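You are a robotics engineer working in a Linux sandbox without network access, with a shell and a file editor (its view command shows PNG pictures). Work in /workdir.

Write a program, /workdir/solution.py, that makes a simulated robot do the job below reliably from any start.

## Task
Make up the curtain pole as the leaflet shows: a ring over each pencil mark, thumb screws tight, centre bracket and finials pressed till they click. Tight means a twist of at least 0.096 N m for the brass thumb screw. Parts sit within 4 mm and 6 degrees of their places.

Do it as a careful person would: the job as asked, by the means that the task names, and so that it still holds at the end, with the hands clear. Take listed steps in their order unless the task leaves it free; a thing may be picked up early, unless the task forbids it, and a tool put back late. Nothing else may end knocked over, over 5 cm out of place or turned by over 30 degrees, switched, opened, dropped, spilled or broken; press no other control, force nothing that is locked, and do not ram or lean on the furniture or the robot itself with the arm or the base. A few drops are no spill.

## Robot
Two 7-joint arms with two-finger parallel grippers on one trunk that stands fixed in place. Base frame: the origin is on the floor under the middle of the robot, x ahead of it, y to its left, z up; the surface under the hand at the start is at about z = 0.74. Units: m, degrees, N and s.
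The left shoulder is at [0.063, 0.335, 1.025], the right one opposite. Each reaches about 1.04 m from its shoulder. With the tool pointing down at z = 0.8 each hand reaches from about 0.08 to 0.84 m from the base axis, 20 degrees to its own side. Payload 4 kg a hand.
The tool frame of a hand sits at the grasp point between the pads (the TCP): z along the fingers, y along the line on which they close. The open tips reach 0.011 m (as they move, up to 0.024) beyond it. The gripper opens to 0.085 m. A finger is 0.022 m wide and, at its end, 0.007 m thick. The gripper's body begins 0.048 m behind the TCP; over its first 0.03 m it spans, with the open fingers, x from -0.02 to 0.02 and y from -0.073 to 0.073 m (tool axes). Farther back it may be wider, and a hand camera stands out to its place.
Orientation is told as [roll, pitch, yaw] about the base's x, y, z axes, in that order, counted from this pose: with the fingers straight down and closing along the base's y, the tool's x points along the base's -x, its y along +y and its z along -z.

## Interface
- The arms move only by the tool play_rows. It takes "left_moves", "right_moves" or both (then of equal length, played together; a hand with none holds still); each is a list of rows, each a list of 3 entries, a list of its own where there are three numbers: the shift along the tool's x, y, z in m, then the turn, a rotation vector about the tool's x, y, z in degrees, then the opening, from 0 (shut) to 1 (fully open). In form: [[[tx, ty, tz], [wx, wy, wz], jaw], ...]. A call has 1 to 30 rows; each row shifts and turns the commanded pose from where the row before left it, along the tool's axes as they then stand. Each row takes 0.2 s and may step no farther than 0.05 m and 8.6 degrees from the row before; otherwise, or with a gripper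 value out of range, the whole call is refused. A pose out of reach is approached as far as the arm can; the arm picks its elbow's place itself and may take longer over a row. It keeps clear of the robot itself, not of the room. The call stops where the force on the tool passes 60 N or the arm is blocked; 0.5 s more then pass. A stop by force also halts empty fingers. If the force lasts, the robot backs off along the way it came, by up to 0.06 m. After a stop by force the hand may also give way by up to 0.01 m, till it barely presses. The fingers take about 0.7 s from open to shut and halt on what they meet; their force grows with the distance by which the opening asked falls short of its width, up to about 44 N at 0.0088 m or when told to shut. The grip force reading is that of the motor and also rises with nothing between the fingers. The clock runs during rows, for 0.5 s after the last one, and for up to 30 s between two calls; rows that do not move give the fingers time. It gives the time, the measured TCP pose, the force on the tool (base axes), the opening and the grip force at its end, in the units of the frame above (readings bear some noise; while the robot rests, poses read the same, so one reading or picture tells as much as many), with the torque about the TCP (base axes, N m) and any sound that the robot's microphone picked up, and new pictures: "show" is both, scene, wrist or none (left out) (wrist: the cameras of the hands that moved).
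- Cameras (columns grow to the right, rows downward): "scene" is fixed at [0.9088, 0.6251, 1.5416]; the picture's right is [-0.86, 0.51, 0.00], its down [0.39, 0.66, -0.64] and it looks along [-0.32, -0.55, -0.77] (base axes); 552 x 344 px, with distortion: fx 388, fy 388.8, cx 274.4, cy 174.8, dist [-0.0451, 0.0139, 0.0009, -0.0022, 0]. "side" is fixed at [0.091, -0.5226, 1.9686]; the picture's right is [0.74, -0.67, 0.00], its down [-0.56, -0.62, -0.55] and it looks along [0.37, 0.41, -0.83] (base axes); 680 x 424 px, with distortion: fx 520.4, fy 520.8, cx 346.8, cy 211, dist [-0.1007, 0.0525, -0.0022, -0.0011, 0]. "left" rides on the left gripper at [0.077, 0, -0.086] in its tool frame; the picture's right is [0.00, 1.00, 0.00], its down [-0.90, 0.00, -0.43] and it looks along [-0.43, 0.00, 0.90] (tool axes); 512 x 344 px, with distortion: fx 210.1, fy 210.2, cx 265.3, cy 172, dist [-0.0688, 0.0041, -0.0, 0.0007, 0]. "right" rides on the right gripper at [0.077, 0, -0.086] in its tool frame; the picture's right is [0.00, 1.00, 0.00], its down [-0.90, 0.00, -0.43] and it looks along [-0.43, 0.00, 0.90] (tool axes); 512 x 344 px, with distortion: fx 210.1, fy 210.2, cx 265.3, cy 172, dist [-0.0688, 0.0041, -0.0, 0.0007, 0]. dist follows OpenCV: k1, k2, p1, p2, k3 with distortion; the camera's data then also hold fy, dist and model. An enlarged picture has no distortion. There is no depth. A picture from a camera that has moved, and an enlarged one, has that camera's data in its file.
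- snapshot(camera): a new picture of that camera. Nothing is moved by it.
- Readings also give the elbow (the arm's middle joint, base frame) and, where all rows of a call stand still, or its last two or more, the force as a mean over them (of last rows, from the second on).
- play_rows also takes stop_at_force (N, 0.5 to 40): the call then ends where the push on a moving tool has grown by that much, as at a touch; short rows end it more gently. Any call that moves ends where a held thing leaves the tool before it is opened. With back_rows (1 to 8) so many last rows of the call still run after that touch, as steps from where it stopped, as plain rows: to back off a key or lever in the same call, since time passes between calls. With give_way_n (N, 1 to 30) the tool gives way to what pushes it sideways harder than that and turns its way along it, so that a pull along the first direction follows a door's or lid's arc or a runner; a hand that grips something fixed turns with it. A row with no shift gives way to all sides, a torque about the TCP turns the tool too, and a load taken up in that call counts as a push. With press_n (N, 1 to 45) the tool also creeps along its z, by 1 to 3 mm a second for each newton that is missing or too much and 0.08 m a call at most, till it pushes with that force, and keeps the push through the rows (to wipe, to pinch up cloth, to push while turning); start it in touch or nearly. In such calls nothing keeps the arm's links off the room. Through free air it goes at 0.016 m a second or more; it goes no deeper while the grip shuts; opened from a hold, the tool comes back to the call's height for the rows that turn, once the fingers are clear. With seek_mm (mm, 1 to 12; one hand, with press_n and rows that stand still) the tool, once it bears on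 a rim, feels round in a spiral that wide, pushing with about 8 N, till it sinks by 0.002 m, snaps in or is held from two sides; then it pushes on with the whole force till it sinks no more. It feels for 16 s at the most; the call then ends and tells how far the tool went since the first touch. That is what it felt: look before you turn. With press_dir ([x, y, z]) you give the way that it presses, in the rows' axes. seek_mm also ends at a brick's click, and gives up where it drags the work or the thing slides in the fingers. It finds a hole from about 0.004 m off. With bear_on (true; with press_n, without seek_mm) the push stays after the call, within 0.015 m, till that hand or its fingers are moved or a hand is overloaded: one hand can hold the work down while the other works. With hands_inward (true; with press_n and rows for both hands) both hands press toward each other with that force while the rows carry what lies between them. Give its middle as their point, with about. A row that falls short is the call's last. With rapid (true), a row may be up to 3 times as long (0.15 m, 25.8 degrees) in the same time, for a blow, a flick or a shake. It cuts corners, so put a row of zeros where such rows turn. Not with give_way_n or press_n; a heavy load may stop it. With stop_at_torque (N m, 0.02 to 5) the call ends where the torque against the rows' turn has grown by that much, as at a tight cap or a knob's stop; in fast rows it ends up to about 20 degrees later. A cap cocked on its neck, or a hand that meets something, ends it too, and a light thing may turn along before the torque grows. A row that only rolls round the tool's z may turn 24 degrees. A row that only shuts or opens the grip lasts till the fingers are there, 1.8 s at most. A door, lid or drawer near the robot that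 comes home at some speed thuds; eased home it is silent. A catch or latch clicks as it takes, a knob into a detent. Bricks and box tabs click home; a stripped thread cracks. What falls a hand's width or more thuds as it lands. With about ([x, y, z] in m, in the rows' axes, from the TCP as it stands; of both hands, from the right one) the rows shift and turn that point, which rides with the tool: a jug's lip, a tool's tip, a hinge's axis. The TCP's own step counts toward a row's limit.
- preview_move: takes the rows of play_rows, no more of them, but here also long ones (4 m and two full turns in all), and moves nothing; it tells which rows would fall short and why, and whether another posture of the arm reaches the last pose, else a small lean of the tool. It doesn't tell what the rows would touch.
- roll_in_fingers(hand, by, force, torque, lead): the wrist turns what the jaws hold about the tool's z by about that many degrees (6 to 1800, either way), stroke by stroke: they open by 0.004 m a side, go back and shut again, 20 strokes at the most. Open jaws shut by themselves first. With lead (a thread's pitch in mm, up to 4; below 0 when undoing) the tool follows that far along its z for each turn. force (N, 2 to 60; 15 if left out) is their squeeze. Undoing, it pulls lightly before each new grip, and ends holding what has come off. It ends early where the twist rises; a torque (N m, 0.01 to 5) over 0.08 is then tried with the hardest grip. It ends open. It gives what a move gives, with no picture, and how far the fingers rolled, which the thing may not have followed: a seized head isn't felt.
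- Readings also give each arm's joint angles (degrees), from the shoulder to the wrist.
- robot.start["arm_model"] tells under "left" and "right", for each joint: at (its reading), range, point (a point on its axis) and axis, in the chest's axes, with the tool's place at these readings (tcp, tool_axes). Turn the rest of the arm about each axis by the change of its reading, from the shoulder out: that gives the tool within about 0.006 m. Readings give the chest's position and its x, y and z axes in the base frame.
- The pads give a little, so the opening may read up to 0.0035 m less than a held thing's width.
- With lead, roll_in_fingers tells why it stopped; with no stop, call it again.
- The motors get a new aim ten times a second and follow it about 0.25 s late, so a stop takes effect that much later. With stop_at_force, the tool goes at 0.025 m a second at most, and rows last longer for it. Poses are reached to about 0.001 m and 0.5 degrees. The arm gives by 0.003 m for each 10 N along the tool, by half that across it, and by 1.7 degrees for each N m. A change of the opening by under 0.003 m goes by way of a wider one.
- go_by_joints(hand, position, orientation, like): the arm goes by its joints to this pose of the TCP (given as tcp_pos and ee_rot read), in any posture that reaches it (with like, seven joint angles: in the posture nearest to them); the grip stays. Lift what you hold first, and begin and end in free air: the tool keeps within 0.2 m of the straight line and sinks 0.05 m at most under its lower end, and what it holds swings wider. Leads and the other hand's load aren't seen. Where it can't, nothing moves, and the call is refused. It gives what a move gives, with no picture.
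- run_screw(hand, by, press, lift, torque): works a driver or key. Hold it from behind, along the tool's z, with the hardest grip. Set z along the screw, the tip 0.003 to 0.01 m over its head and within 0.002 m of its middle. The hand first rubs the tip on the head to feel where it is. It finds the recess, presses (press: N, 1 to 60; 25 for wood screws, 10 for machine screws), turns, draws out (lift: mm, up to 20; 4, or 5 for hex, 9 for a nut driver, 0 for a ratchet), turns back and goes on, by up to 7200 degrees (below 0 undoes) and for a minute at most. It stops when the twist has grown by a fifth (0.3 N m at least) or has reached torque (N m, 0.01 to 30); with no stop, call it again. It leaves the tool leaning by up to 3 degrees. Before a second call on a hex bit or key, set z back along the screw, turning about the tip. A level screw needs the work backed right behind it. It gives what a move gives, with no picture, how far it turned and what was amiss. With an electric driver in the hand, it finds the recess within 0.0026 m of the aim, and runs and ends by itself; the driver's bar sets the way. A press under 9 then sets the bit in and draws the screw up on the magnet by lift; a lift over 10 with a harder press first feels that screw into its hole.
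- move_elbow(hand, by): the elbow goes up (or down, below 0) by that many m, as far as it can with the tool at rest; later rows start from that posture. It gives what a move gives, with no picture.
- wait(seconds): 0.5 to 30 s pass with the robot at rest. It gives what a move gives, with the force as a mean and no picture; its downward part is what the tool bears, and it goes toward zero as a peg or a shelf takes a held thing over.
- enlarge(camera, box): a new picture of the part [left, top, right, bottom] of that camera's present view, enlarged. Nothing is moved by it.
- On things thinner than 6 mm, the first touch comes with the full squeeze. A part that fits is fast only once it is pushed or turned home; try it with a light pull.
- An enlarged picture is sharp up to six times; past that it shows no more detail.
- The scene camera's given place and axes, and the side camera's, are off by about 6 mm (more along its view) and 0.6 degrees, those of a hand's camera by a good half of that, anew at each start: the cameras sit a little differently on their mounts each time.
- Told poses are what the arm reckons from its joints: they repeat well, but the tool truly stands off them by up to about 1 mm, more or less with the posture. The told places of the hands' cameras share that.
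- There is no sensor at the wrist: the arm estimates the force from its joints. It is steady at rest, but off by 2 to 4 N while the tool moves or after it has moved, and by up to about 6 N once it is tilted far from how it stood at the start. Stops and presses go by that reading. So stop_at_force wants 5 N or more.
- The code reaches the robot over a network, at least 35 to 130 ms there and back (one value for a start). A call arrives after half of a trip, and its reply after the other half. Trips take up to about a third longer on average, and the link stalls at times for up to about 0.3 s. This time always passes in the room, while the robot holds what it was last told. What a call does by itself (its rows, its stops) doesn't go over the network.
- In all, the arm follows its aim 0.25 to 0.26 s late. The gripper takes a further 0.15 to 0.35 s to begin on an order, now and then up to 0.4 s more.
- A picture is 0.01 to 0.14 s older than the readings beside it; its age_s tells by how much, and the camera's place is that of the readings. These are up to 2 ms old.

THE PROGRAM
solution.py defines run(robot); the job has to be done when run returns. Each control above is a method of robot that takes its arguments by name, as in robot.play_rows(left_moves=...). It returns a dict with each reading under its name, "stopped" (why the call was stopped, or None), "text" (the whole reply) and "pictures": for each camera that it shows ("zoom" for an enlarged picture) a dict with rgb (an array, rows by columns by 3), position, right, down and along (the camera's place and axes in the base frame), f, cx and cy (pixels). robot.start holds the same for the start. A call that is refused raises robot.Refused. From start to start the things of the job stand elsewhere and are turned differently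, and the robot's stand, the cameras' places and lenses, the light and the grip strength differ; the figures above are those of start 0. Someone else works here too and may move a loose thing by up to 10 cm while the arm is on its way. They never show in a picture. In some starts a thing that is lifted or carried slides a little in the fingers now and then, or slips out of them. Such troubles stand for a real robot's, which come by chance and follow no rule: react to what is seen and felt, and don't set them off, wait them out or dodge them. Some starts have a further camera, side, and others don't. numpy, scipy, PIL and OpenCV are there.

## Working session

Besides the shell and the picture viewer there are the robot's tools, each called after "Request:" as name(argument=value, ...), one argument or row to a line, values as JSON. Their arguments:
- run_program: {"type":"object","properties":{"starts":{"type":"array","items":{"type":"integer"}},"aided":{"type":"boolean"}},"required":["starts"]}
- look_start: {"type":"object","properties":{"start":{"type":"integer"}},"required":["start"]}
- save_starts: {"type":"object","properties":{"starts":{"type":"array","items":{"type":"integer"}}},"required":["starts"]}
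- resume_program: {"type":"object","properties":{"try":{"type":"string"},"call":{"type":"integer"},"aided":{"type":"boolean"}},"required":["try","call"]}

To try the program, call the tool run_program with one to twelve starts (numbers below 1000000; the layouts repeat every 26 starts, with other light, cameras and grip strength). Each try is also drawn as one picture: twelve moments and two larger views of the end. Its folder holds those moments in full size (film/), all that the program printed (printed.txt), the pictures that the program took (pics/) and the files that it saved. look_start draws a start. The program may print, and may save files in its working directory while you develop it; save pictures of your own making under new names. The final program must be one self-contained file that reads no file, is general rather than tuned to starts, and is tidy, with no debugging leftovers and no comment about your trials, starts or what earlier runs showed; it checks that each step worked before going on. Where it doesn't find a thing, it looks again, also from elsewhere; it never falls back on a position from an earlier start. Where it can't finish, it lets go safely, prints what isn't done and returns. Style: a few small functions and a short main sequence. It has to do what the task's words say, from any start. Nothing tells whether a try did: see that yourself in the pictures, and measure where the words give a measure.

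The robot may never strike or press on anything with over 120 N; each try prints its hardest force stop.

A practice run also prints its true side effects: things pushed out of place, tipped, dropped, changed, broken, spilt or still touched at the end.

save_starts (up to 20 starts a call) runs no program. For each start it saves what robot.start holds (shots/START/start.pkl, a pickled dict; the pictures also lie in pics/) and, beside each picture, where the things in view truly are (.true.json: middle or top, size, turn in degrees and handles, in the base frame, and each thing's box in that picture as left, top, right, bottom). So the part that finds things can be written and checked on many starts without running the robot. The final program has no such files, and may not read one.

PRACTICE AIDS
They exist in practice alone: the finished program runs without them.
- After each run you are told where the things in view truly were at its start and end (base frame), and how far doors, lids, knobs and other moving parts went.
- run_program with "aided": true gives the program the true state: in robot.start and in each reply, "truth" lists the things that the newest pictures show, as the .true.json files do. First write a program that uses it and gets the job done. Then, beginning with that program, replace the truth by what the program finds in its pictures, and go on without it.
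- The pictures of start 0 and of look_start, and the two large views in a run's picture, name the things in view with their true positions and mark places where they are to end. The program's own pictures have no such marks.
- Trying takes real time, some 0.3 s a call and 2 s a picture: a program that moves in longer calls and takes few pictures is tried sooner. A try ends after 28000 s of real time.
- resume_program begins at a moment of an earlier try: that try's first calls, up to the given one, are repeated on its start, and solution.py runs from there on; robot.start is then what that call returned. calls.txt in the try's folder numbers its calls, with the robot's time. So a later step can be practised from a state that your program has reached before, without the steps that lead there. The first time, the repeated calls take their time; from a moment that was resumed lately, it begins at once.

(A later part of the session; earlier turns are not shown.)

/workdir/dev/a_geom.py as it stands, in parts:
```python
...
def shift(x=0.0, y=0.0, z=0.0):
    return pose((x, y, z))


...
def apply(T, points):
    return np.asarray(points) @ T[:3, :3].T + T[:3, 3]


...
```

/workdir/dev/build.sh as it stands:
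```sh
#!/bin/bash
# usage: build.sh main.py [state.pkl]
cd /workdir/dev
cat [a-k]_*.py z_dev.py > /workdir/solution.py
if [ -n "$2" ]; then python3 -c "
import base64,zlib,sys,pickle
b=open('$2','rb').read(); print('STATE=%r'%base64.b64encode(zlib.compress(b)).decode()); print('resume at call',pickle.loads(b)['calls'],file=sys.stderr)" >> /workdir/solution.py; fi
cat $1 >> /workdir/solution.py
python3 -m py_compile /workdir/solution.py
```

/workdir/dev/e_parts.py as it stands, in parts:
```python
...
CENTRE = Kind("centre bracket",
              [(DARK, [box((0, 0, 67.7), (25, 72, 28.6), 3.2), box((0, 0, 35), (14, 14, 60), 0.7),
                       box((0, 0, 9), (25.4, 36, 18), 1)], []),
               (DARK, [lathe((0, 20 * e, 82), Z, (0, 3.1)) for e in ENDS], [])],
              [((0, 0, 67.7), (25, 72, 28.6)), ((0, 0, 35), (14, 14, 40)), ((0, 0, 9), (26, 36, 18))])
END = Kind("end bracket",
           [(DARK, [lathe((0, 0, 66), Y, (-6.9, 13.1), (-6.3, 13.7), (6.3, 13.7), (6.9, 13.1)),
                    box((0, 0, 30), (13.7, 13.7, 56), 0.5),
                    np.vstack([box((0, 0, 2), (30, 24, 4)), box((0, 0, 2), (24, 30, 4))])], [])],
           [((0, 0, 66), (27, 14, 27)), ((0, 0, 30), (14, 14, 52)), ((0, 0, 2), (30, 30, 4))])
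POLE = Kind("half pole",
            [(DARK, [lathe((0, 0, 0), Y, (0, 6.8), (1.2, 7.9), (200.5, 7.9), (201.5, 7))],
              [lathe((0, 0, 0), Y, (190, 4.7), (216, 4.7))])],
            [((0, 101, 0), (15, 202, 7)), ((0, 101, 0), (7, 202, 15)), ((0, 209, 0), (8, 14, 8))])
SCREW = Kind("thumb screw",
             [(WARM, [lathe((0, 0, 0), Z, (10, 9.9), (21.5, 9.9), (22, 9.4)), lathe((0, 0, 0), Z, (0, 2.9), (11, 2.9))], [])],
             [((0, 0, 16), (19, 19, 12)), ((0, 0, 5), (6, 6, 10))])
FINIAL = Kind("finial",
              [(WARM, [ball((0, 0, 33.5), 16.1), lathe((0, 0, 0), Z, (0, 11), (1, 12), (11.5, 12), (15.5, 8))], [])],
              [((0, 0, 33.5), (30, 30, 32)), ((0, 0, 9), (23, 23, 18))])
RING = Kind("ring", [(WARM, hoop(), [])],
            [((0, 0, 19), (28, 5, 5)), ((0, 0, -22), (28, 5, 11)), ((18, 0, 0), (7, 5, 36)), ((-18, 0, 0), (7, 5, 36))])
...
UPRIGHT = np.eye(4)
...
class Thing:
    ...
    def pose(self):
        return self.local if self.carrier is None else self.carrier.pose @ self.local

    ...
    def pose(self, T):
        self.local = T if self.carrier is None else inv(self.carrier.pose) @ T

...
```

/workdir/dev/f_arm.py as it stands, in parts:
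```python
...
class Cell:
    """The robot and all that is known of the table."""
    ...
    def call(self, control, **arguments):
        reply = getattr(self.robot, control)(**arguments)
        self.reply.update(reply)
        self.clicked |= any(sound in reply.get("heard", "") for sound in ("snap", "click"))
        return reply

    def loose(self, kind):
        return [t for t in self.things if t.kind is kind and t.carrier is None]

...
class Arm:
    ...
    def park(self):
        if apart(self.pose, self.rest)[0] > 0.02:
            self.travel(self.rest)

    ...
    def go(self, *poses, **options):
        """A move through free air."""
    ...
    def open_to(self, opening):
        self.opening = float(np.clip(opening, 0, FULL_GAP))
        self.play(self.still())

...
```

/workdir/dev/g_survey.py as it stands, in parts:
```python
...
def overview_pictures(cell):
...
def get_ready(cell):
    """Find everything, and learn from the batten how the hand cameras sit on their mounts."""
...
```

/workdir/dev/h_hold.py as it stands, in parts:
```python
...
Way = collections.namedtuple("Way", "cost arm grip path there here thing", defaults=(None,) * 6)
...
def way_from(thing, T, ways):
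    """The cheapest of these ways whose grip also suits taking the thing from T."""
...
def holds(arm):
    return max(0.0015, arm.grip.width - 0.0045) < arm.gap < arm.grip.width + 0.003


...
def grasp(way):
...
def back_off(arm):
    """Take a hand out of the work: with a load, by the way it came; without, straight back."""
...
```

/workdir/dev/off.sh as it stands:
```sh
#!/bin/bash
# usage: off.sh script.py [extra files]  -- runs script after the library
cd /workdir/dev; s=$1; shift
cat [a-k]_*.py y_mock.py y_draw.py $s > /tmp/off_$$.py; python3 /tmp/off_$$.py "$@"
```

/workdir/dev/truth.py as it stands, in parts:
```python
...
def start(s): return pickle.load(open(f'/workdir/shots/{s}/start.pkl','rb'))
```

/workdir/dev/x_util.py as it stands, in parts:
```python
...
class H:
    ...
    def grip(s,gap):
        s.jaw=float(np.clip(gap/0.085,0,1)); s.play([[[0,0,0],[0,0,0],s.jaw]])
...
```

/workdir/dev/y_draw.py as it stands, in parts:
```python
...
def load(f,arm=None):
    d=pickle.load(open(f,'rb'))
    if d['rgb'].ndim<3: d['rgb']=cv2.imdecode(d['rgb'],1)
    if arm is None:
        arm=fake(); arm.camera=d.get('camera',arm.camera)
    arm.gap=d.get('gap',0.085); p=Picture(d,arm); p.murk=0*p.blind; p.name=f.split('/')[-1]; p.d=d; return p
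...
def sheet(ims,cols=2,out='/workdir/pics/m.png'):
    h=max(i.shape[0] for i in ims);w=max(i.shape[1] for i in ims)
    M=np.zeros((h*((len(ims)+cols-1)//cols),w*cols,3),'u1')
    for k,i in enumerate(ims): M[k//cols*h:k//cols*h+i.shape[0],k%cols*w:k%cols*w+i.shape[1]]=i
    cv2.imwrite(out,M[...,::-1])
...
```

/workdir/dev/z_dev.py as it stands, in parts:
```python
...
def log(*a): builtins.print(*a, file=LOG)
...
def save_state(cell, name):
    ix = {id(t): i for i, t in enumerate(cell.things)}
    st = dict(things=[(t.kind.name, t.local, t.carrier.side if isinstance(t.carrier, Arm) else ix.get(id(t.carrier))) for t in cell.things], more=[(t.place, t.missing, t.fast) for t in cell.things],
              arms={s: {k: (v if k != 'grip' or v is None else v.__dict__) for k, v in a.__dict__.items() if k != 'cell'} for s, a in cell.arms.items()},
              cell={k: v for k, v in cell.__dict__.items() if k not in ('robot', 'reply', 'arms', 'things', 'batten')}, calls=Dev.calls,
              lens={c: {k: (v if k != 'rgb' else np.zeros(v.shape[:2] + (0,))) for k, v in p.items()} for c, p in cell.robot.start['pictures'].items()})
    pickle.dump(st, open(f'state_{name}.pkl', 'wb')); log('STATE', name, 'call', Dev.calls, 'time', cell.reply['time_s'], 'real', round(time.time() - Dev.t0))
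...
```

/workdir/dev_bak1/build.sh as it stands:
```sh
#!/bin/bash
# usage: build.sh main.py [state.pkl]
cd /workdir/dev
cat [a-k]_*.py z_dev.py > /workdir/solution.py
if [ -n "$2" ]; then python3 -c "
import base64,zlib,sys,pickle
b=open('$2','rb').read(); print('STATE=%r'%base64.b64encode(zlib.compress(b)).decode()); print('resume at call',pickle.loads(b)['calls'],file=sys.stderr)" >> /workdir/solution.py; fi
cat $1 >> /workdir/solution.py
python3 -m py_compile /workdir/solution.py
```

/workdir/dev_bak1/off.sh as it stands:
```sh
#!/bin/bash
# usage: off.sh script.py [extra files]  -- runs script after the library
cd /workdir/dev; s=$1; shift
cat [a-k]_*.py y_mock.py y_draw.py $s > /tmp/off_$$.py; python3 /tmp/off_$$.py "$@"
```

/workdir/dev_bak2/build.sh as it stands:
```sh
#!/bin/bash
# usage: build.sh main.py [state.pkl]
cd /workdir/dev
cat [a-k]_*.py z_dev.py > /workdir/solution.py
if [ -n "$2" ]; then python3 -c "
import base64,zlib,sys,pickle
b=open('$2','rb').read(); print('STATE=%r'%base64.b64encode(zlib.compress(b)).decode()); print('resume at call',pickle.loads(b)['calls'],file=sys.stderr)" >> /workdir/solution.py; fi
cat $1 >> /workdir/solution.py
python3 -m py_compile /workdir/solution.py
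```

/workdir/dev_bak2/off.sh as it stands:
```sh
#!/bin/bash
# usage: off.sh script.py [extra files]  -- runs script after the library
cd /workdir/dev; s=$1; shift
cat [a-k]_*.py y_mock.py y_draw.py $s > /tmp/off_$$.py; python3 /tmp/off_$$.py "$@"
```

```bash
cd /workdir/dev && cat > m_drop.py <<'EOF'
def alltruth(cell):
    tt=[]
    for cam in ('scene','side'):
        if cam in cell.robot.start['pictures']:
            for t in cell.call('snapshot',camera=cam).get('truth') or []:
                if not any(o['name']==t['name'] and o['centre']==t['centre'] for o in tt): tt.append(t)
    return tt
@guarded
def run(robot):
    cell=Cell(robot); get_ready(cell); save_state(cell,'1')
    rng=np.random.default_rng(int(abs(cell.batten.pose[1,3])*1e6))
    before=alltruth(cell)
    for n,kind in enumerate([RING,FINIAL,POLE,RING,END,SCREW,RING,CENTRE,FINIAL,POLE,RING]):
        try:
            ways=[Way(0.4*rank,arm,grip,None,UPRIGHT) for arm in cell.arms.values() for rank,grip in enumerate(kind.grips)]
            things=cell.loose(kind); way=way_from(t:=things[rng.integers(len(things))],t.pose,ways)
            arm=way.arm; grasp(way)
            arm.go(shift(z=0.06)@arm.aim,speed=0.08)
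            if not holds(arm): log('REAL SLIP')
            arm.go(pose(np.r_[rng.normal(size=2)*0.006*(n%2),rng.uniform(0.002,0.02)])@arm.aim)
            arm.open_to(arm.grip.width+0.004); cell.things.remove(t); cell.call('wait',seconds=3); arm.park()
            now=alltruth(cell)
            log('DROP',kind.name,'from',np.round(t.middle*0+apply(way.thing.pose,kind.middle),3),[(x['name'].split()[-1],x['centre'],x['yaw'],x['tilt']) for x in now if not any(o['name']==x['name'] and np.allclose(o['centre'],x['centre'],atol=0.002) for o in before)],
                'GONE',[(x['name'].split()[-1],x['centre']) for x in before if not any(o['name']==x['name'] and np.allclose(o['centre'],x['centre'],atol=0.002) for o in now)])
            before=now
        except Exception as e:
            log('ERR',kind.name,repr(e))
            for a in cell.arms.values():
                if a.load: cell.things.remove(a.load)
                back_off(a)
    overview_pictures(cell); save_state(cell,'end')
    pickle.dump(alltruth(cell),open('truth_end.pkl','wb'))
EOF
./build.sh m_drop.py; ls /workdir/runs | tail -5
```

```text
030_start131
031_start157
031_start160
031_start167
031_start168
```

Request:
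run_program(
  starts=[201,202,204,205],
  aided=true,
)

```text
start 201: the program ran to its end; ended at 467 s after 255 calls; force stops 0; side effects: none; picture: runs/032_start201/film.png
truly, at the start (base frame, m): oak batten middle [0.791, -0.085, 0.758], turned -92.0 degrees; half pole middle [0.564, -0.11, 0.764], turned -165.0 degrees; end bracket middle [0.69, -0.225, 0.779], turned -164.0 degrees; half pole middle [0.616, -0.102, 0.764], turned -165.0 degrees; end bracket middle [0.543, -0.457, 0.779], turned -162.0 degrees; brass curtain ring middle [0.604, 0.366, 0.778], turned -92.0 degrees; brass curtain ring middle [0.603, 0.332, 0.778], turned -92.0 degrees; brass curtain ring middle [0.602, 0.297, 0.778], turned -92.0 degrees; brass curtain ring middle [0.601, 0.264, 0.778], turned -92.0 degrees; brass curtain ring middle [0.599, 0.23, 0.778], turned -92.0 degrees; brass curtain ring middle [0.598, 0.196, 0.778], turned -92.0 degrees; centre bracket middle [0.654, -0.327, 0.781], turned 24.0 degrees; brass thumb screw middle [0.749, 0.313, 0.751], turned -47.0 degrees; brass ball finial middle [0.561, -0.354, 0.765], turned -82.0 degrees; brass thumb screw middle [0.754, 0.264, 0.751], turned -113.0 degrees; brass ball finial middle [0.667, -0.427, 0.765], turned 41.0 degrees
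truly, at the end (base frame, m): oak batten middle [0.791, -0.085, 0.758], turned -92.0 degrees; half pole middle [0.568, -0.109, 0.764], turned 16.0 degrees; end bracket middle [0.69, -0.225, 0.779], turned -164.0 degrees; half pole middle [0.616, -0.095, 0.764], turned -164.0 degrees; end bracket middle [0.561, -0.513, 0.754], turned -164.0 degrees; brass curtain ring middle [0.604, 0.366, 0.778], turned -92.0 degrees; brass curtain ring middle [0.603, 0.332, 0.778], turned -92.0 degrees; brass curtain ring middle [0.633, 0.297, 0.774], turned -94.0 degrees; brass curtain ring middle [0.723, 0.246, 0.746], turned -124.0 degrees; brass curtain ring middle [0.717, 0.233, 0.742], turned 45.0 degrees; brass curtain ring middle [0.598, 0.197, 0.778], turned -92.0 degrees; centre bracket middle [0.643, -0.422, 0.764], turned 15.0 degrees; brass thumb screw middle [0.707, 0.275, 0.751], turned -14.0 degrees; brass ball finial middle [0.586, -0.342, 0.755], turned -76.0 degrees; brass thumb screw middle [0.754, 0.264, 0.751], turned -113.0 degrees; brass ball finial middle [0.641, -0.489, 0.755], turned 28.0 degrees

start 202: the program ran to its end; ended at 453 s after 248 calls; force stops 0; side effects: none; picture: runs/032_start202/film.png
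truly, at the start (base frame, m): oak batten middle [0.803, -0.01, 0.758], turned -100.0 degrees; half pole middle [0.58, -0.186, 0.764], turned -146.0 degrees; end bracket middle [0.714, -0.403, 0.779], turned -14.0 degrees; half pole middle [0.627, -0.162, 0.764], turned -146.0 degrees; end bracket middle [0.683, -0.698, 0.779], turned -71.0 degrees; brass curtain ring middle [0.593, 0.183, 0.778], turned -101.0 degrees; brass curtain ring middle [0.587, 0.15, 0.778], turned -101.0 degrees; brass curtain ring middle [0.58, 0.116, 0.778], turned -101.0 degrees; brass curtain ring middle [0.574, 0.083, 0.778], turned -101.0 degrees; brass curtain ring middle [0.568, 0.05, 0.778], turned -101.0 degrees; brass curtain ring middle [0.561, 0.016, 0.778], turned -101.0 degrees; centre bracket middle [0.885, -0.344, 0.781], turned 148.0 degrees; brass thumb screw middle [0.62, 0.345, 0.751], turned -147.0 degrees; brass ball finial middle [0.638, -0.356, 0.765], turned -129.0 degrees; brass thumb screw middle [0.689, 0.129, 0.751], turned -111.0 degrees; brass ball finial middle [0.734, -0.485, 0.765], turned 79.0 degrees
truly, at the end (base frame, m): oak batten middle [0.803, -0.01, 0.758], turned -100.0 degrees; half pole middle [0.579, -0.188, 0.764], turned -146.0 degrees; end bracket middle [0.776, -0.424, 0.751], turned -152.0 degrees; half pole middle [0.622, -0.162, 0.764], turned 34.0 degrees; end bracket middle [0.683, -0.698, 0.779], turned -71.0 degrees; brass curtain ring middle [0.593, 0.184, 0.778], turned -101.0 degrees; brass curtain ring middle [0.587, 0.15, 0.778], turned -101.0 degrees; brass curtain ring middle [0.589, 0.119, 0.78], turned -97.0 degrees; brass curtain ring middle [0.644, 0.115, 0.742], turned -93.0 degrees; brass curtain ring middle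 [0.635, 0.007, 0.746], turned 115.0 degrees; brass curtain ring middle [0.643, -0.008, 0.742], turned 95.0 degrees; centre bracket middle [0.885, -0.344, 0.781], turned 148.0 degrees; brass thumb screw middle [0.62, 0.345, 0.751], turned -147.0 degrees; brass ball finial middle [0.674, -0.351, 0.755], turned -86.0 degrees; brass thumb screw middle [0.755, 0.059, 0.75], turned 14.0 degrees; brass ball finial middle [0.766, -0.468, 0.755], turned 114.0 degrees

start 204: the program ran to its end; ended at 468 s after 265 calls; force stops 0; side effects: none; picture: runs/032_start204/film.png
truly, at the start (base frame, m): oak batten middle [0.856, -0.06, 0.758], turned -86.0 degrees; half pole middle [0.677, 0.058, 0.764], turned -170.0 degrees; end bracket middle [0.732, -0.176, 0.779], turned 91.0 degrees; half pole middle [0.729, 0.061, 0.764], turned -170.0 degrees; end bracket middle [0.595, -0.302, 0.779], turned -69.0 degrees; brass curtain ring middle [0.583, 0.324, 0.778], turned -93.0 degrees; brass curtain ring middle [0.582, 0.29, 0.778], turned -93.0 degrees; brass curtain ring middle [0.58, 0.256, 0.778], turned -93.0 degrees; brass curtain ring middle [0.578, 0.222, 0.778], turned -93.0 degrees; brass curtain ring middle [0.576, 0.188, 0.778], turned -93.0 degrees; brass curtain ring middle [0.574, 0.154, 0.778], turned -93.0 degrees; centre bracket middle [0.73, -0.307, 0.781], turned -31.0 degrees; brass thumb screw middle [0.535, 0.088, 0.751], turned -108.0 degrees; brass ball finial middle [0.622, -0.145, 0.765], turned -8.0 degrees; brass thumb screw middle [0.605, 0.413, 0.751], turned 147.0 degrees; brass ball finial middle [0.551, -0.451, 0.765], turned 22.0 degrees
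truly, at the end (base frame, m): oak batten middle [0.856, -0.06, 0.758], turned -86.0 degrees; half pole middle [0.677, 0.053, 0.764], turned -171.0 degrees; end bracket middle [0.732, -0.175, 0.779], turned 91.0 degrees; half pole middle [0.734, 0.071, 0.771], turned -170.0 degrees; end bracket middle [0.595, -0.302, 0.779], turned -69.0 degrees; brass curtain ring middle [0.583, 0.324, 0.778], turned -93.0 degrees; brass curtain ring middle [0.665, 0.271, 0.754], turned -100.0 degrees; brass curtain ring middle [0.58, 0.256, 0.778], turned -93.0 degrees; brass curtain ring middle [0.688, 0.213, 0.746], turned -68.0 degrees; brass curtain ring middle [0.691, 0.2, 0.742], turned 105.0 degrees; brass curtain ring middle [0.644, 0.105, 0.754], turned -159.0 degrees; centre bracket middle [0.735, -0.308, 0.781], turned -31.0 degrees; brass thumb screw middle [0.542, 0.086, 0.751], turned -101.0 degrees; brass ball finial middle [0.621, -0.145, 0.765], turned -21.0 degrees; brass thumb screw middle [0.605, 0.413, 0.751], turned 147.0 degrees; brass ball finial middle [0.543, -0.46, 0.765], turned 33.0 degrees

start 205: the program ran to its end; ended at 432 s after 250 calls; force stops 0; side effects: none; picture: runs/032_start205/film.png
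truly, at the start (base frame, m): oak batten middle [0.847, -0.043, 0.758], turned -89.0 degrees; half pole middle [0.645, 0.041, 0.764], turned 174.0 degrees; end bracket middle [0.647, -0.362, 0.779], turned 5.0 degrees; half pole middle [0.696, 0.029, 0.764], turned 174.0 degrees; end bracket middle [0.728, -0.333, 0.779], turned 108.0 degrees; brass curtain ring middle [0.639, 0.357, 0.778], turned -101.0 degrees; brass curtain ring middle [0.633, 0.324, 0.778], turned -101.0 degrees; brass curtain ring middle [0.626, 0.29, 0.778], turned -101.0 degrees; brass curtain ring middle [0.62, 0.257, 0.778], turned -101.0 degrees; brass curtain ring middle [0.613, 0.224, 0.778], turned -101.0 degrees; brass curtain ring middle [0.606, 0.19, 0.778], turned -101.0 degrees; centre bracket middle [0.7, -0.591, 0.781], turned -79.0 degrees; brass thumb screw middle [0.72, 0.165, 0.751], turned 178.0 degrees; brass ball finial middle [0.63, -0.274, 0.765], turned -60.0 degrees; brass thumb screw middle [0.822, 0.307, 0.751], turned 13.0 degrees; brass ball finial middle [0.694, -0.161, 0.765], turned -7.0 degrees
truly, at the end (base frame, m): oak batten middle [0.847, -0.043, 0.758], turned -89.0 degrees; half pole middle [0.645, 0.037, 0.764], turned 173.0 degrees; end bracket middle [0.647, -0.362, 0.779], turned -2.0 degrees; half pole middle [0.706, 0.033, 0.771], turned 174.0 degrees; end bracket middle [0.728, -0.333, 0.779], turned 108.0 degrees; brass curtain ring middle [0.691, 0.352, 0.754], turned 179.0 degrees; brass curtain ring middle [0.685, 0.319, 0.753], turned -141.0 degrees; brass curtain ring middle [0.626, 0.29, 0.778], turned -101.0 degrees; brass curtain ring middle [0.734, 0.256, 0.742], turned 27.0 degrees; brass curtain ring middle [0.613, 0.224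, 0.778], turned -101.0 degrees; brass curtain ring middle [0.606, 0.191, 0.778], turned -101.0 degrees; centre bracket middle [0.796, -0.504, 0.753], turned -64.0 degrees; brass thumb screw middle [0.72, 0.165, 0.751], turned 178.0 degrees; brass ball finial middle [0.63, -0.274, 0.765], turned -60.0 degrees; brass thumb screw middle [0.856, 0.299, 0.751], turned 143.0 degrees; brass ball finial middle [0.69, -0.191, 0.755], turned -14.0 degrees
```

```bash
cd /workdir/runs; for r in 032_*; do echo == $r; grep -E "^(DROP|ERR|REAL|END)" $r/log.txt | cut -c1-330; done
```

```text
== 032_start201
DROP ring from [ 0.614 -0.381  1.001] [] GONE []
DROP finial from [ 0.611 -0.38   1.024] [('finial', [0.586, -0.342, 0.755], -76.0, 83)] GONE [('finial', [0.561, -0.354, 0.765])]
DROP half pole from [ 0.587 -0.381  1.023] [('pole', [0.614, -0.095, 0.764], -163.0, 90)] GONE [('pole', [0.616, -0.102, 0.764])]
DROP ring from [ 0.613 -0.38   1.002] [('ring', [0.633, 0.297, 0.774], -94.0, 118)] GONE [('ring', [0.602, 0.297, 0.778])]
DROP end bracket from [0.61  0.38  1.033] [('bracket', [0.561, -0.513, 0.754], -164.0, 92)] GONE [('bracket', [0.543, -0.457, 0.779])]
DROP thumb screw from [0.598 0.382 1.013] [('screw', [0.707, 0.274, 0.751], -14.0, 180)] GONE [('screw', [0.749, 0.313, 0.751])]
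DROP ring from [ 0.613 -0.38   1.001] [('ring', [0.717, 0.257, 0.759], -94.0, 50)] GONE [('ring', [0.601, 0.264, 0.778])]
DROP centre bracket from [ 0.595 -0.38   1.014] [('bracket', [0.643, -0.422, 0.764], 15.0, 83), ('finial', [0.641, -0.489, 0.755], 28.0, 82)] GONE [('bracket', [0.654, -0.327, 0.781]), ('finial', [0.667, -0.427, 0.765])]
ERR finial Trouble('the finial is not where it was')
DROP half pole from [0.588 0.381 1.022] [] GONE []
DROP ring from [ 0.613 -0.38   1.   ] [('ring', [0.723, 0.246, 0.746], -124.0, 78), ('ring', [0.717, 0.233, 0.742], 45.0, 90)] GONE [('ring', [0.717, 0.257, 0.759]), ('ring', [0.599, 0.23, 0.778])]
END real 493 calls 255 pics 62
== 032_start202
DROP ring from [ 0.613 -0.379  1.002] [('ring', [0.643, -0.008, 0.742], -3.0, 90)] GONE [('ring', [0.561, 0.016, 0.778])]
DROP finial from [ 0.611 -0.378  1.025] [('finial', [0.674, -0.351, 0.755], -86.0, 82)] GONE [('finial', [0.638, -0.356, 0.765])]
DROP half pole from [0.589 0.378 1.022] [] GONE []
DROP ring from [ 0.614 -0.379  1.002] [('ring', [0.644, 0.115, 0.742], -93.0, 90)] GONE [('ring', [0.574, 0.083, 0.778])]
DROP end bracket from [ 0.611 -0.378  1.008] [('bracket', [0.776, -0.424, 0.751], -152.0, 96)] GONE [('bracket', [0.714, -0.403, 0.779])]
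DROP thumb screw from [ 0.599 -0.378  1.013] [('screw', [0.755, 0.059, 0.75], 14.0, 91)] GONE [('screw', [0.689, 0.129, 0.751])]
DROP ring from [ 0.613 -0.379  1.002] [('ring', [0.635, 0.007, 0.746], 115.0, 98)] GONE [('ring', [0.568, 0.05, 0.778])]
ERR centre bracket AttributeError("'NoneType' object has no attribute 'other'")
DROP finial from [ 0.61  -0.378  1.025] [('finial', [0.766, -0.468, 0.755], 114.0, 82)] GONE [('finial', [0.734, -0.485, 0.765])]
DROP half pole from [ 0.589 -0.379  1.022] [('pole', [0.622, -0.162, 0.764], 34.0, 90)] GONE [('pole', [0.625, -0.163, 0.764])]
DROP ring from [ 0.612 -0.379  1.002] [('ring', [0.589, 0.119, 0.78], -97.0, 42)] GONE [('ring', [0.581, 0.117, 0.778])]
END real 495 calls 248 pics 61
== 032_start204
DROP ring from [ 0.612 -0.38   1.002] [('ring', [0.665, 0.271, 0.754], -100.0, 84)] GONE [('ring', [0.582, 0.29, 0.778])]
DROP finial from [ 0.611 -0.379  1.025] [('finial', [0.543, -0.46, 0.765], 33.0, 0)] GONE [('finial', [0.551, -0.451, 0.765])]
DROP half pole from [0.589 0.38  1.023] [('pole', [0.678, 0.053, 0.764], -171.0, 90)] GONE [('pole', [0.677, 0.058, 0.764])]
DROP ring from [ 0.613 -0.38   1.001] [('ring', [0.645, 0.105, 0.754], -160.0, 63)] GONE [('ring', [0.574, 0.154, 0.778])]
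DROP end bracket from [0.611 0.381 1.033] [] GONE []
DROP thumb screw from [ 0.598 -0.38   1.013] [('screw', [0.542, 0.086, 0.751], -101.0, 0)] GONE [('screw', [0.535, 0.088, 0.751])]
DROP ring from [ 0.613 -0.379  1.001] [('ring', [0.691, 0.2, 0.742], -28.0, 90)] GONE [('ring', [0.576, 0.188, 0.778])]
DROP centre bracket from [ 0.595 -0.38   1.014] [('bracket', [0.735, -0.308, 0.781], -31.0, 0)] GONE [('bracket', [0.73, -0.307, 0.781])]
DROP finial from [ 0.61  -0.38   1.026] [] GONE []
DROP half pole from [0.589 0.381 1.018] [('pole', [0.734, 0.071, 0.771], -170.0, 90)] GONE [('pole', [0.727, 0.061, 0.764])]
DROP ring from [ 0.613 -0.38   1.001] [('ring', [0.688, 0.213, 0.746], -68.0, 85)] GONE [('ring', [0.578, 0.222, 0.778])]
END real 503 calls 265 pics 62
== 032_start205
DROP ring from [ 0.612 -0.379  1.001] [] GONE []
DROP finial from [ 0.612 -0.38   1.026] [('finial', [0.69, -0.191, 0.755], -14.0, 81)] GONE [('finial', [0.694, -0.161, 0.765])]
DROP half pole from [0.589 0.38  1.023] [('pole', [0.645, 0.037, 0.764], 173.0, 90)] GONE [('pole', [0.645, 0.041, 0.764])]
DROP ring from [0.633 0.38  1.017] [('ring', [0.692, 0.352, 0.754], 178.0, 117)] GONE [('ring', [0.639, 0.357, 0.778])]
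DROP end bracket from [ 0.611 -0.379  1.009] [] GONE []
DROP thumb screw from [0.599 0.381 1.013] [('screw', [0.856, 0.299, 0.751], 143.0, 180)] GONE [('screw', [0.822, 0.307, 0.751])]
DROP ring from [ 0.613 -0.379  1.001] [('ring', [0.734, 0.256, 0.742], 27.0, 90)] GONE [('ring', [0.62, 0.257, 0.778])]
DROP centre bracket from [ 0.595 -0.378  1.014] [('bracket', [0.796, -0.504, 0.753], -64.0, 90)] GONE [('bracket', [0.7, -0.591, 0.781])]
ERR finial Trouble('the finial is not between the fingers')
DROP half pole from [ 0.588 -0.381  1.022] [('pole', [0.706, 0.033, 0.771], 174.0, 90)] GONE [('pole', [0.696, 0.029, 0.764])]
DROP ring from [0.632 0.381 1.017] [('ring', [0.685, 0.319, 0.753], -141.0, 117)] GONE [('ring', [0.633, 0.324, 0.778])]
END real 475 calls 250 pics 63
```

View /workdir/runs/032_start204/film.png

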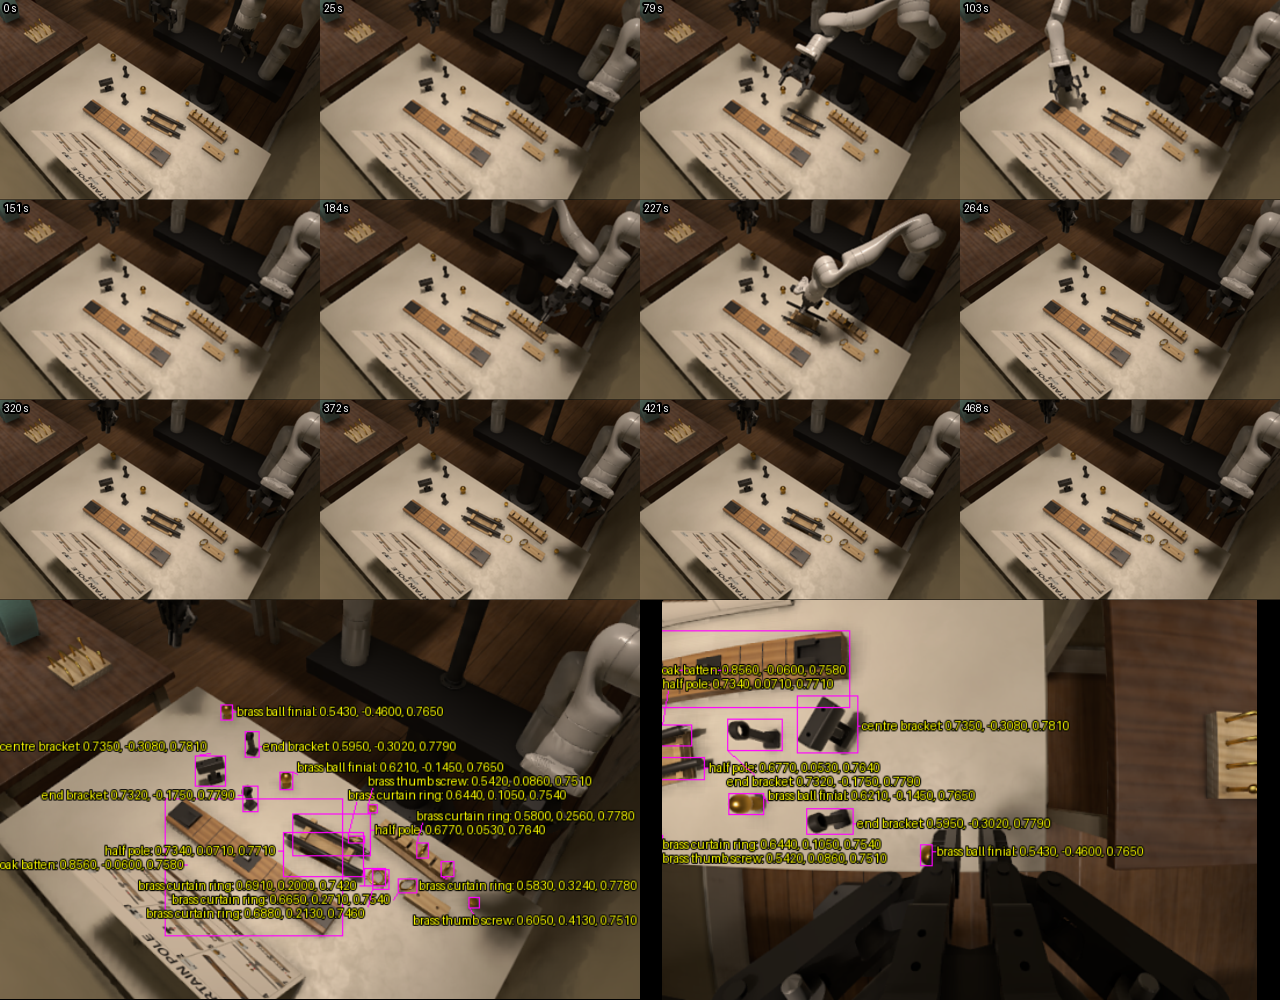

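```bash
cd /workdir/dev; cat y_survey.txt y_draw.py y_all.txt v.py; ls ../runs/032_start204/p*.pkl | tail -10 | xargs -n1 basename | tr '\n' ' '; grep -v "fit \|#" ../runs/032_start204/log.txt | head -40 | cut -c1-150
```

```text
import glob,os,re
V=int(os.environ.get('V',0))
log=(lambda *a:print(*a)) if V else (lambda *a:None)
def survey_offline(run):
    n=int(re.findall(r'start(\d+)',run)[0]); c=Cell(Mock(n%26)); ps=[]
    for f in sorted(glob.glob(f'/workdir/runs/{run}/p0*.pkl'))[:8]:
        p=load(f); p.arm=c.arms[p.d['side']]; ps.append(p)
    t0=time.time(); take_stock(c,ps); dt=time.time()-t0
    if int(os.environ.get('CAL',0)): calibrate(c,ps); take_stock(c,ps)
    out=[]
    for t in from_truth(true_things(n%26)):
        mid=lambda a:apply(a.pose,a.kind.middle); g=min(c.loose(t.kind),key=lambda a:np.linalg.norm(mid(a)-mid(t)),default=None)
        if g is None: out.append(t.kind.name[:3]+' MISSING'); continue
        per=360 if t.kind is POLE else 180; d=np.linalg.norm(mid(g)-mid(t))*1000; a=0 if t.kind in (SCREW,FINIAL) else (yaw_of(g.pose)-yaw_of(t.pose)+per/2)%per-per/2; tilt=angle(g.pose[:3,2],t.pose[:3,2])
        if d>float(os.environ.get('D',6)) or abs(a)>4 or tilt>5: out.append(f'{t.kind.name[:4]} {d:.0f}mm {a:.0f}deg tilt{tilt:.0f}')
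    print(run,f'{dt:.0f}s',len(c.things),np.round([c.front,c.right,c.left],2),out,flush=True)
    return c,ps
if __name__=='__main__':
    for r in sys.argv[1:]: c,ps=survey_offline(r)
    sheet([draw(p,[(t.kind.layers,t.pose) for t in c.things],gamma=1,dot=6) for p in ps[1:7]],3)
def fake(): return types.SimpleNamespace(camera=CAMERA_AS_TOLD.copy(),gap=0.085,other=types.SimpleNamespace(gap=0.085,pose=shift(0,0,5)))
def load(f,arm=None):
    d=pickle.load(open(f,'rb'))
    if d['rgb'].ndim<3: d['rgb']=cv2.imdecode(d['rgb'],1)
    if arm is None:
        arm=fake(); arm.camera=d.get('camera',arm.camera)
    arm.gap=d.get('gap',0.085); p=Picture(d,arm); p.murk=0*p.blind; p.name=f.split('/')[-1]; p.d=d; return p
def draw(p,items=(),scale=1,blind=False,gamma=0.7,dot=8):
    im=cv2.resize((255*(p.rgb/255)**gamma).astype('u1'),None,fx=scale,fy=scale,interpolation=cv2.INTER_CUBIC)
    if blind:
        cs,_=cv2.findContours(p.blind,cv2.RETR_LIST,cv2.CHAIN_APPROX_NONE); cv2.drawContours(im,[(c*scale).astype(int) for c in cs],-1,(0,128,255),1)
    for layers,T in items:
        pts,n,c=outline(p,layers,T,6.0)
        for u in p.pixels(apply(p.view@T,pts)): cv2.circle(im,tuple(np.round(((u+0.5)*scale-0.5)*16).astype(int)),dot,(0,255,0),-1,cv2.LINE_AA,4)
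    cv2.putText(im,getattr(p,'name',''),(4,14),0,0.5,(255,0,255),1)
    return im
def sheet(ims,cols=2,out='/workdir/pics/m.png'):
    h=max(i.shape[0] for i in ims);w=max(i.shape[1] for i in ims)
    M=np.zeros((h*((len(ims)+cols-1)//cols),w*cols,3),'u1')
    for k,i in enumerate(ims): M[k//cols*h:k//cols*h+i.shape[0],k%cols*w:k%cols*w+i.shape[1]]=i
    cv2.imwrite(out,M[...,::-1])
K={v.name:v for v in list(globals().values()) if isinstance(v,Kind)}
def cell_at(run,n):
    """mock cell in the state of a saved picture"""
    import re
    p=load(f'/workdir/runs/{run}/p{int(n):04d}.pkl'); d=p.d; c=mock_cell(int(re.findall(r'start(\d+)',run)[0])%26)
    c.things=[Thing(K[k],T) for k,T,_ in d['things']]; c.batten=next((t for t in c.things if t.kind is BATTEN),None)
    a=c.arms[d['side']]; c.robot._set(a.side,d['T'],d['q']); c.robot._set(a.other.side,d['other_T'],d['other_q']); c.robot.r[a.side+'_finger_gap']=d['gap']; c.reply.update(c.robot.r)
    for x in c.arms.values(): x.aim=x.pose
    a.camera=d['camera']; a.opening=d['gap']; p.arm=a; c.__dict__.update(d.get('bounds',{}))
    for t,(k,T,cc) in zip(c.things,d['things']):
        if cc=='batten': t.ride(c.batten)
        elif cc=='hand': t.ride(min(c.arms.values(),key=lambda x:apart(x.pose,T)[0]))
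    return c,a,p
# usage: off.sh y_all.txt run n n ... : all believed things
run=sys.argv[1]; ims=[]
for n in sys.argv[2:]:
    c,a,p=cell_at(run,n); p=Picture(p.d,a); p.name=n; p.murk=0*p.blind
    ims.append(draw(p,[(t.kind.layers,t.pose) for t in c.things],scale=float(__import__('os').environ.get('S',1.5)),dot=14))
    if __import__('os').environ.get('V'):
        for t in c.seated(): print(t.kind.name,np.round(t.local[:3,3]*1000,1),np.round(t.local[:3,1],3))
sheet(ims,int(__import__('os').environ.get('C',2)),'/workdir/pics/m2.png')
# usage: off.sh v.py rundir [names...]  draws fits on pictures
import glob,os
run='/workdir/runs/'+sys.argv[1]; names=sys.argv[2:]
fits=pickle.load(open(run+'/fits.pkl','rb')) if os.path.exists(run+'/fits.pkl') else []
K={v.name:v for v in list(globals().values()) if isinstance(v,Kind)}
files=[f'{run}/p{int(n):04d}.pkl' for n in names] if names else sorted(glob.glob(run+'/p0*.pkl'))
ims=[]
for f in files:
    p=load(f); p.name=p.name[:-4]
    ims.append(draw(p,[(K[k].layers,T) for ps,k,T0,T in fits if p.name in ps]))
sc=float(os.environ.get('S',1))
if sc!=1: ims=[cv2.resize(i,None,fx=sc,fy=sc,interpolation=cv2.INTER_AREA) for i in ims]
sheet(ims,int(os.environ.get('C',3)),'/workdir/pics/m2.png')
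p0236.pkl p0239.pkl p0248.pkl p0250.pkl p0252.pkl p0254.pkl p0257.pkl p0259.pkl p0261.pkl p0263.pkl     batten 0.87 [ 0.857 -0.06   0.758]
    ring rack 0.71 [0.576 0.235 0.756]
    slots [0.09, 0.0, 0.18, 0.1, 0.11, 0.18]
    pole cradle 0.7 [0.703 0.058 0.752]
    slots [0.69, 0.72]
    screw block 0.89 [0.67  0.336 0.749]
    centre bracket 0.63 [ 0.731 -0.304  0.781]
    end bracket 0.82 [ 0.732 -0.175  0.78 ]
    end bracket 0.59 [ 0.598 -0.3    0.78 ]
    finial 0.78 [ 0.554 -0.447  0.765]
    finial 0.7 [ 0.623 -0.143  0.765]
    ring 0.19 [0.572 0.322 0.742]
    thumb screw 0.79 [0.603 0.419 0.751]
    thumb screw 0.6 [0.533 0.091 0.751]
CAL 0.9784550709406201 7
    batten 0.92 [ 0.856 -0.06   0.758]
    ring rack 0.82 [0.578 0.239 0.756]
    slots [0.45, 0.49, 0.56, 0.47, 0.48, 0.43]
    pole cradle 0.71 [0.703 0.057 0.752]
    slots [0.69, 0.74]
    screw block 0.96 [0.669 0.33  0.749]
    centre bracket 0.76 [ 0.731 -0.307  0.781]
    end bracket 0.86 [ 0.731 -0.175  0.78 ]
    end bracket 0.74 [ 0.596 -0.302  0.78 ]
    finial 0.87 [ 0.552 -0.451  0.765]
    finial 0.85 [ 0.622 -0.144  0.765]
    thumb screw 0.84 [0.604 0.413 0.751]
    thumb screw 0.76 [0.534 0.089 0.751]
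    spigot [np.float64(0.007003456413865328), np.float64(0.04248061761736062)]
    spigot [np.float64(0.045805274893384464), np.float64(0.008789829917244621)]
STATE 1 call 61 time 164.9 real 224
DROP ring from [ 0.612 -0.38   1.002] [('ring', [0.665, 0.271, 0.754], -100.0, 84)] GONE [('ring', [0.582, 0.29, 0.778])]
DROP finial from [ 0.611 -0.379  1.025] [('finial', [0.543, -0.46, 0.765], 33.0, 0)] GONE [('finial', [0.551, -0.451, 0.765])]
DROP half pole from [0.589 0.38  1.023] [('pole', [0.678, 0.053, 0.764], -171.0, 90)] GONE [('pole', [0.677, 0.058, 0.764])]
DROP ring from [ 0.613 -0.38   1.001] [('ring', [0.645, 0.105, 0.754], -160.0, 63)] GONE [('ring', [0.574, 0.154, 0.778])]
DROP end bracket from [0.611 0.381 1.033] [] GONE []
DROP thumb screw from [ 0.598 -0.38   1.013] [('screw', [0.542, 0.086, 0.751], -101.0, 0)] GONE [('screw', [0.535, 0.088, 0.751])]
DROP ring from [ 0.613 -0.379  1.001] [('ring', [0.691, 0.2, 0.742], -28.0, 90)] GONE [('ring', [0.576, 0.188, 0.778])]
DROP centre bracket from [ 0.595 -0.38   1.014] [('bracket', [0.735, -0.308, 0.781], -31.0, 0)] GONE [('bracket', [0.73, -0.307, 0.781])]
DROP finial from [ 0.61  -0.38   1.026] [] GONE []
```

```bash
cd /workdir/dev; cat > y_dropv.txt <<'EOF'
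import glob,os,re
ims=[]
for run in sys.argv[1:]:
    fs=sorted(glob.glob(f'/workdir/runs/{run}/p0*.pkl'))[-8:]
    p=load(fs[2]); ims.append(p.rgb.astype('u1')); print(p.rgb.shape,p.f)
sheet(ims,2,'/workdir/pics/m2.png')
EOF
./off.sh y_dropv.txt 032_start201 032_start202 032_start204 032_start205
```

```text
(346, 512, 3) 277.6
(346, 512, 3) 277.6
(346, 512, 3) 277.6
(346, 512, 3) 277.6
```

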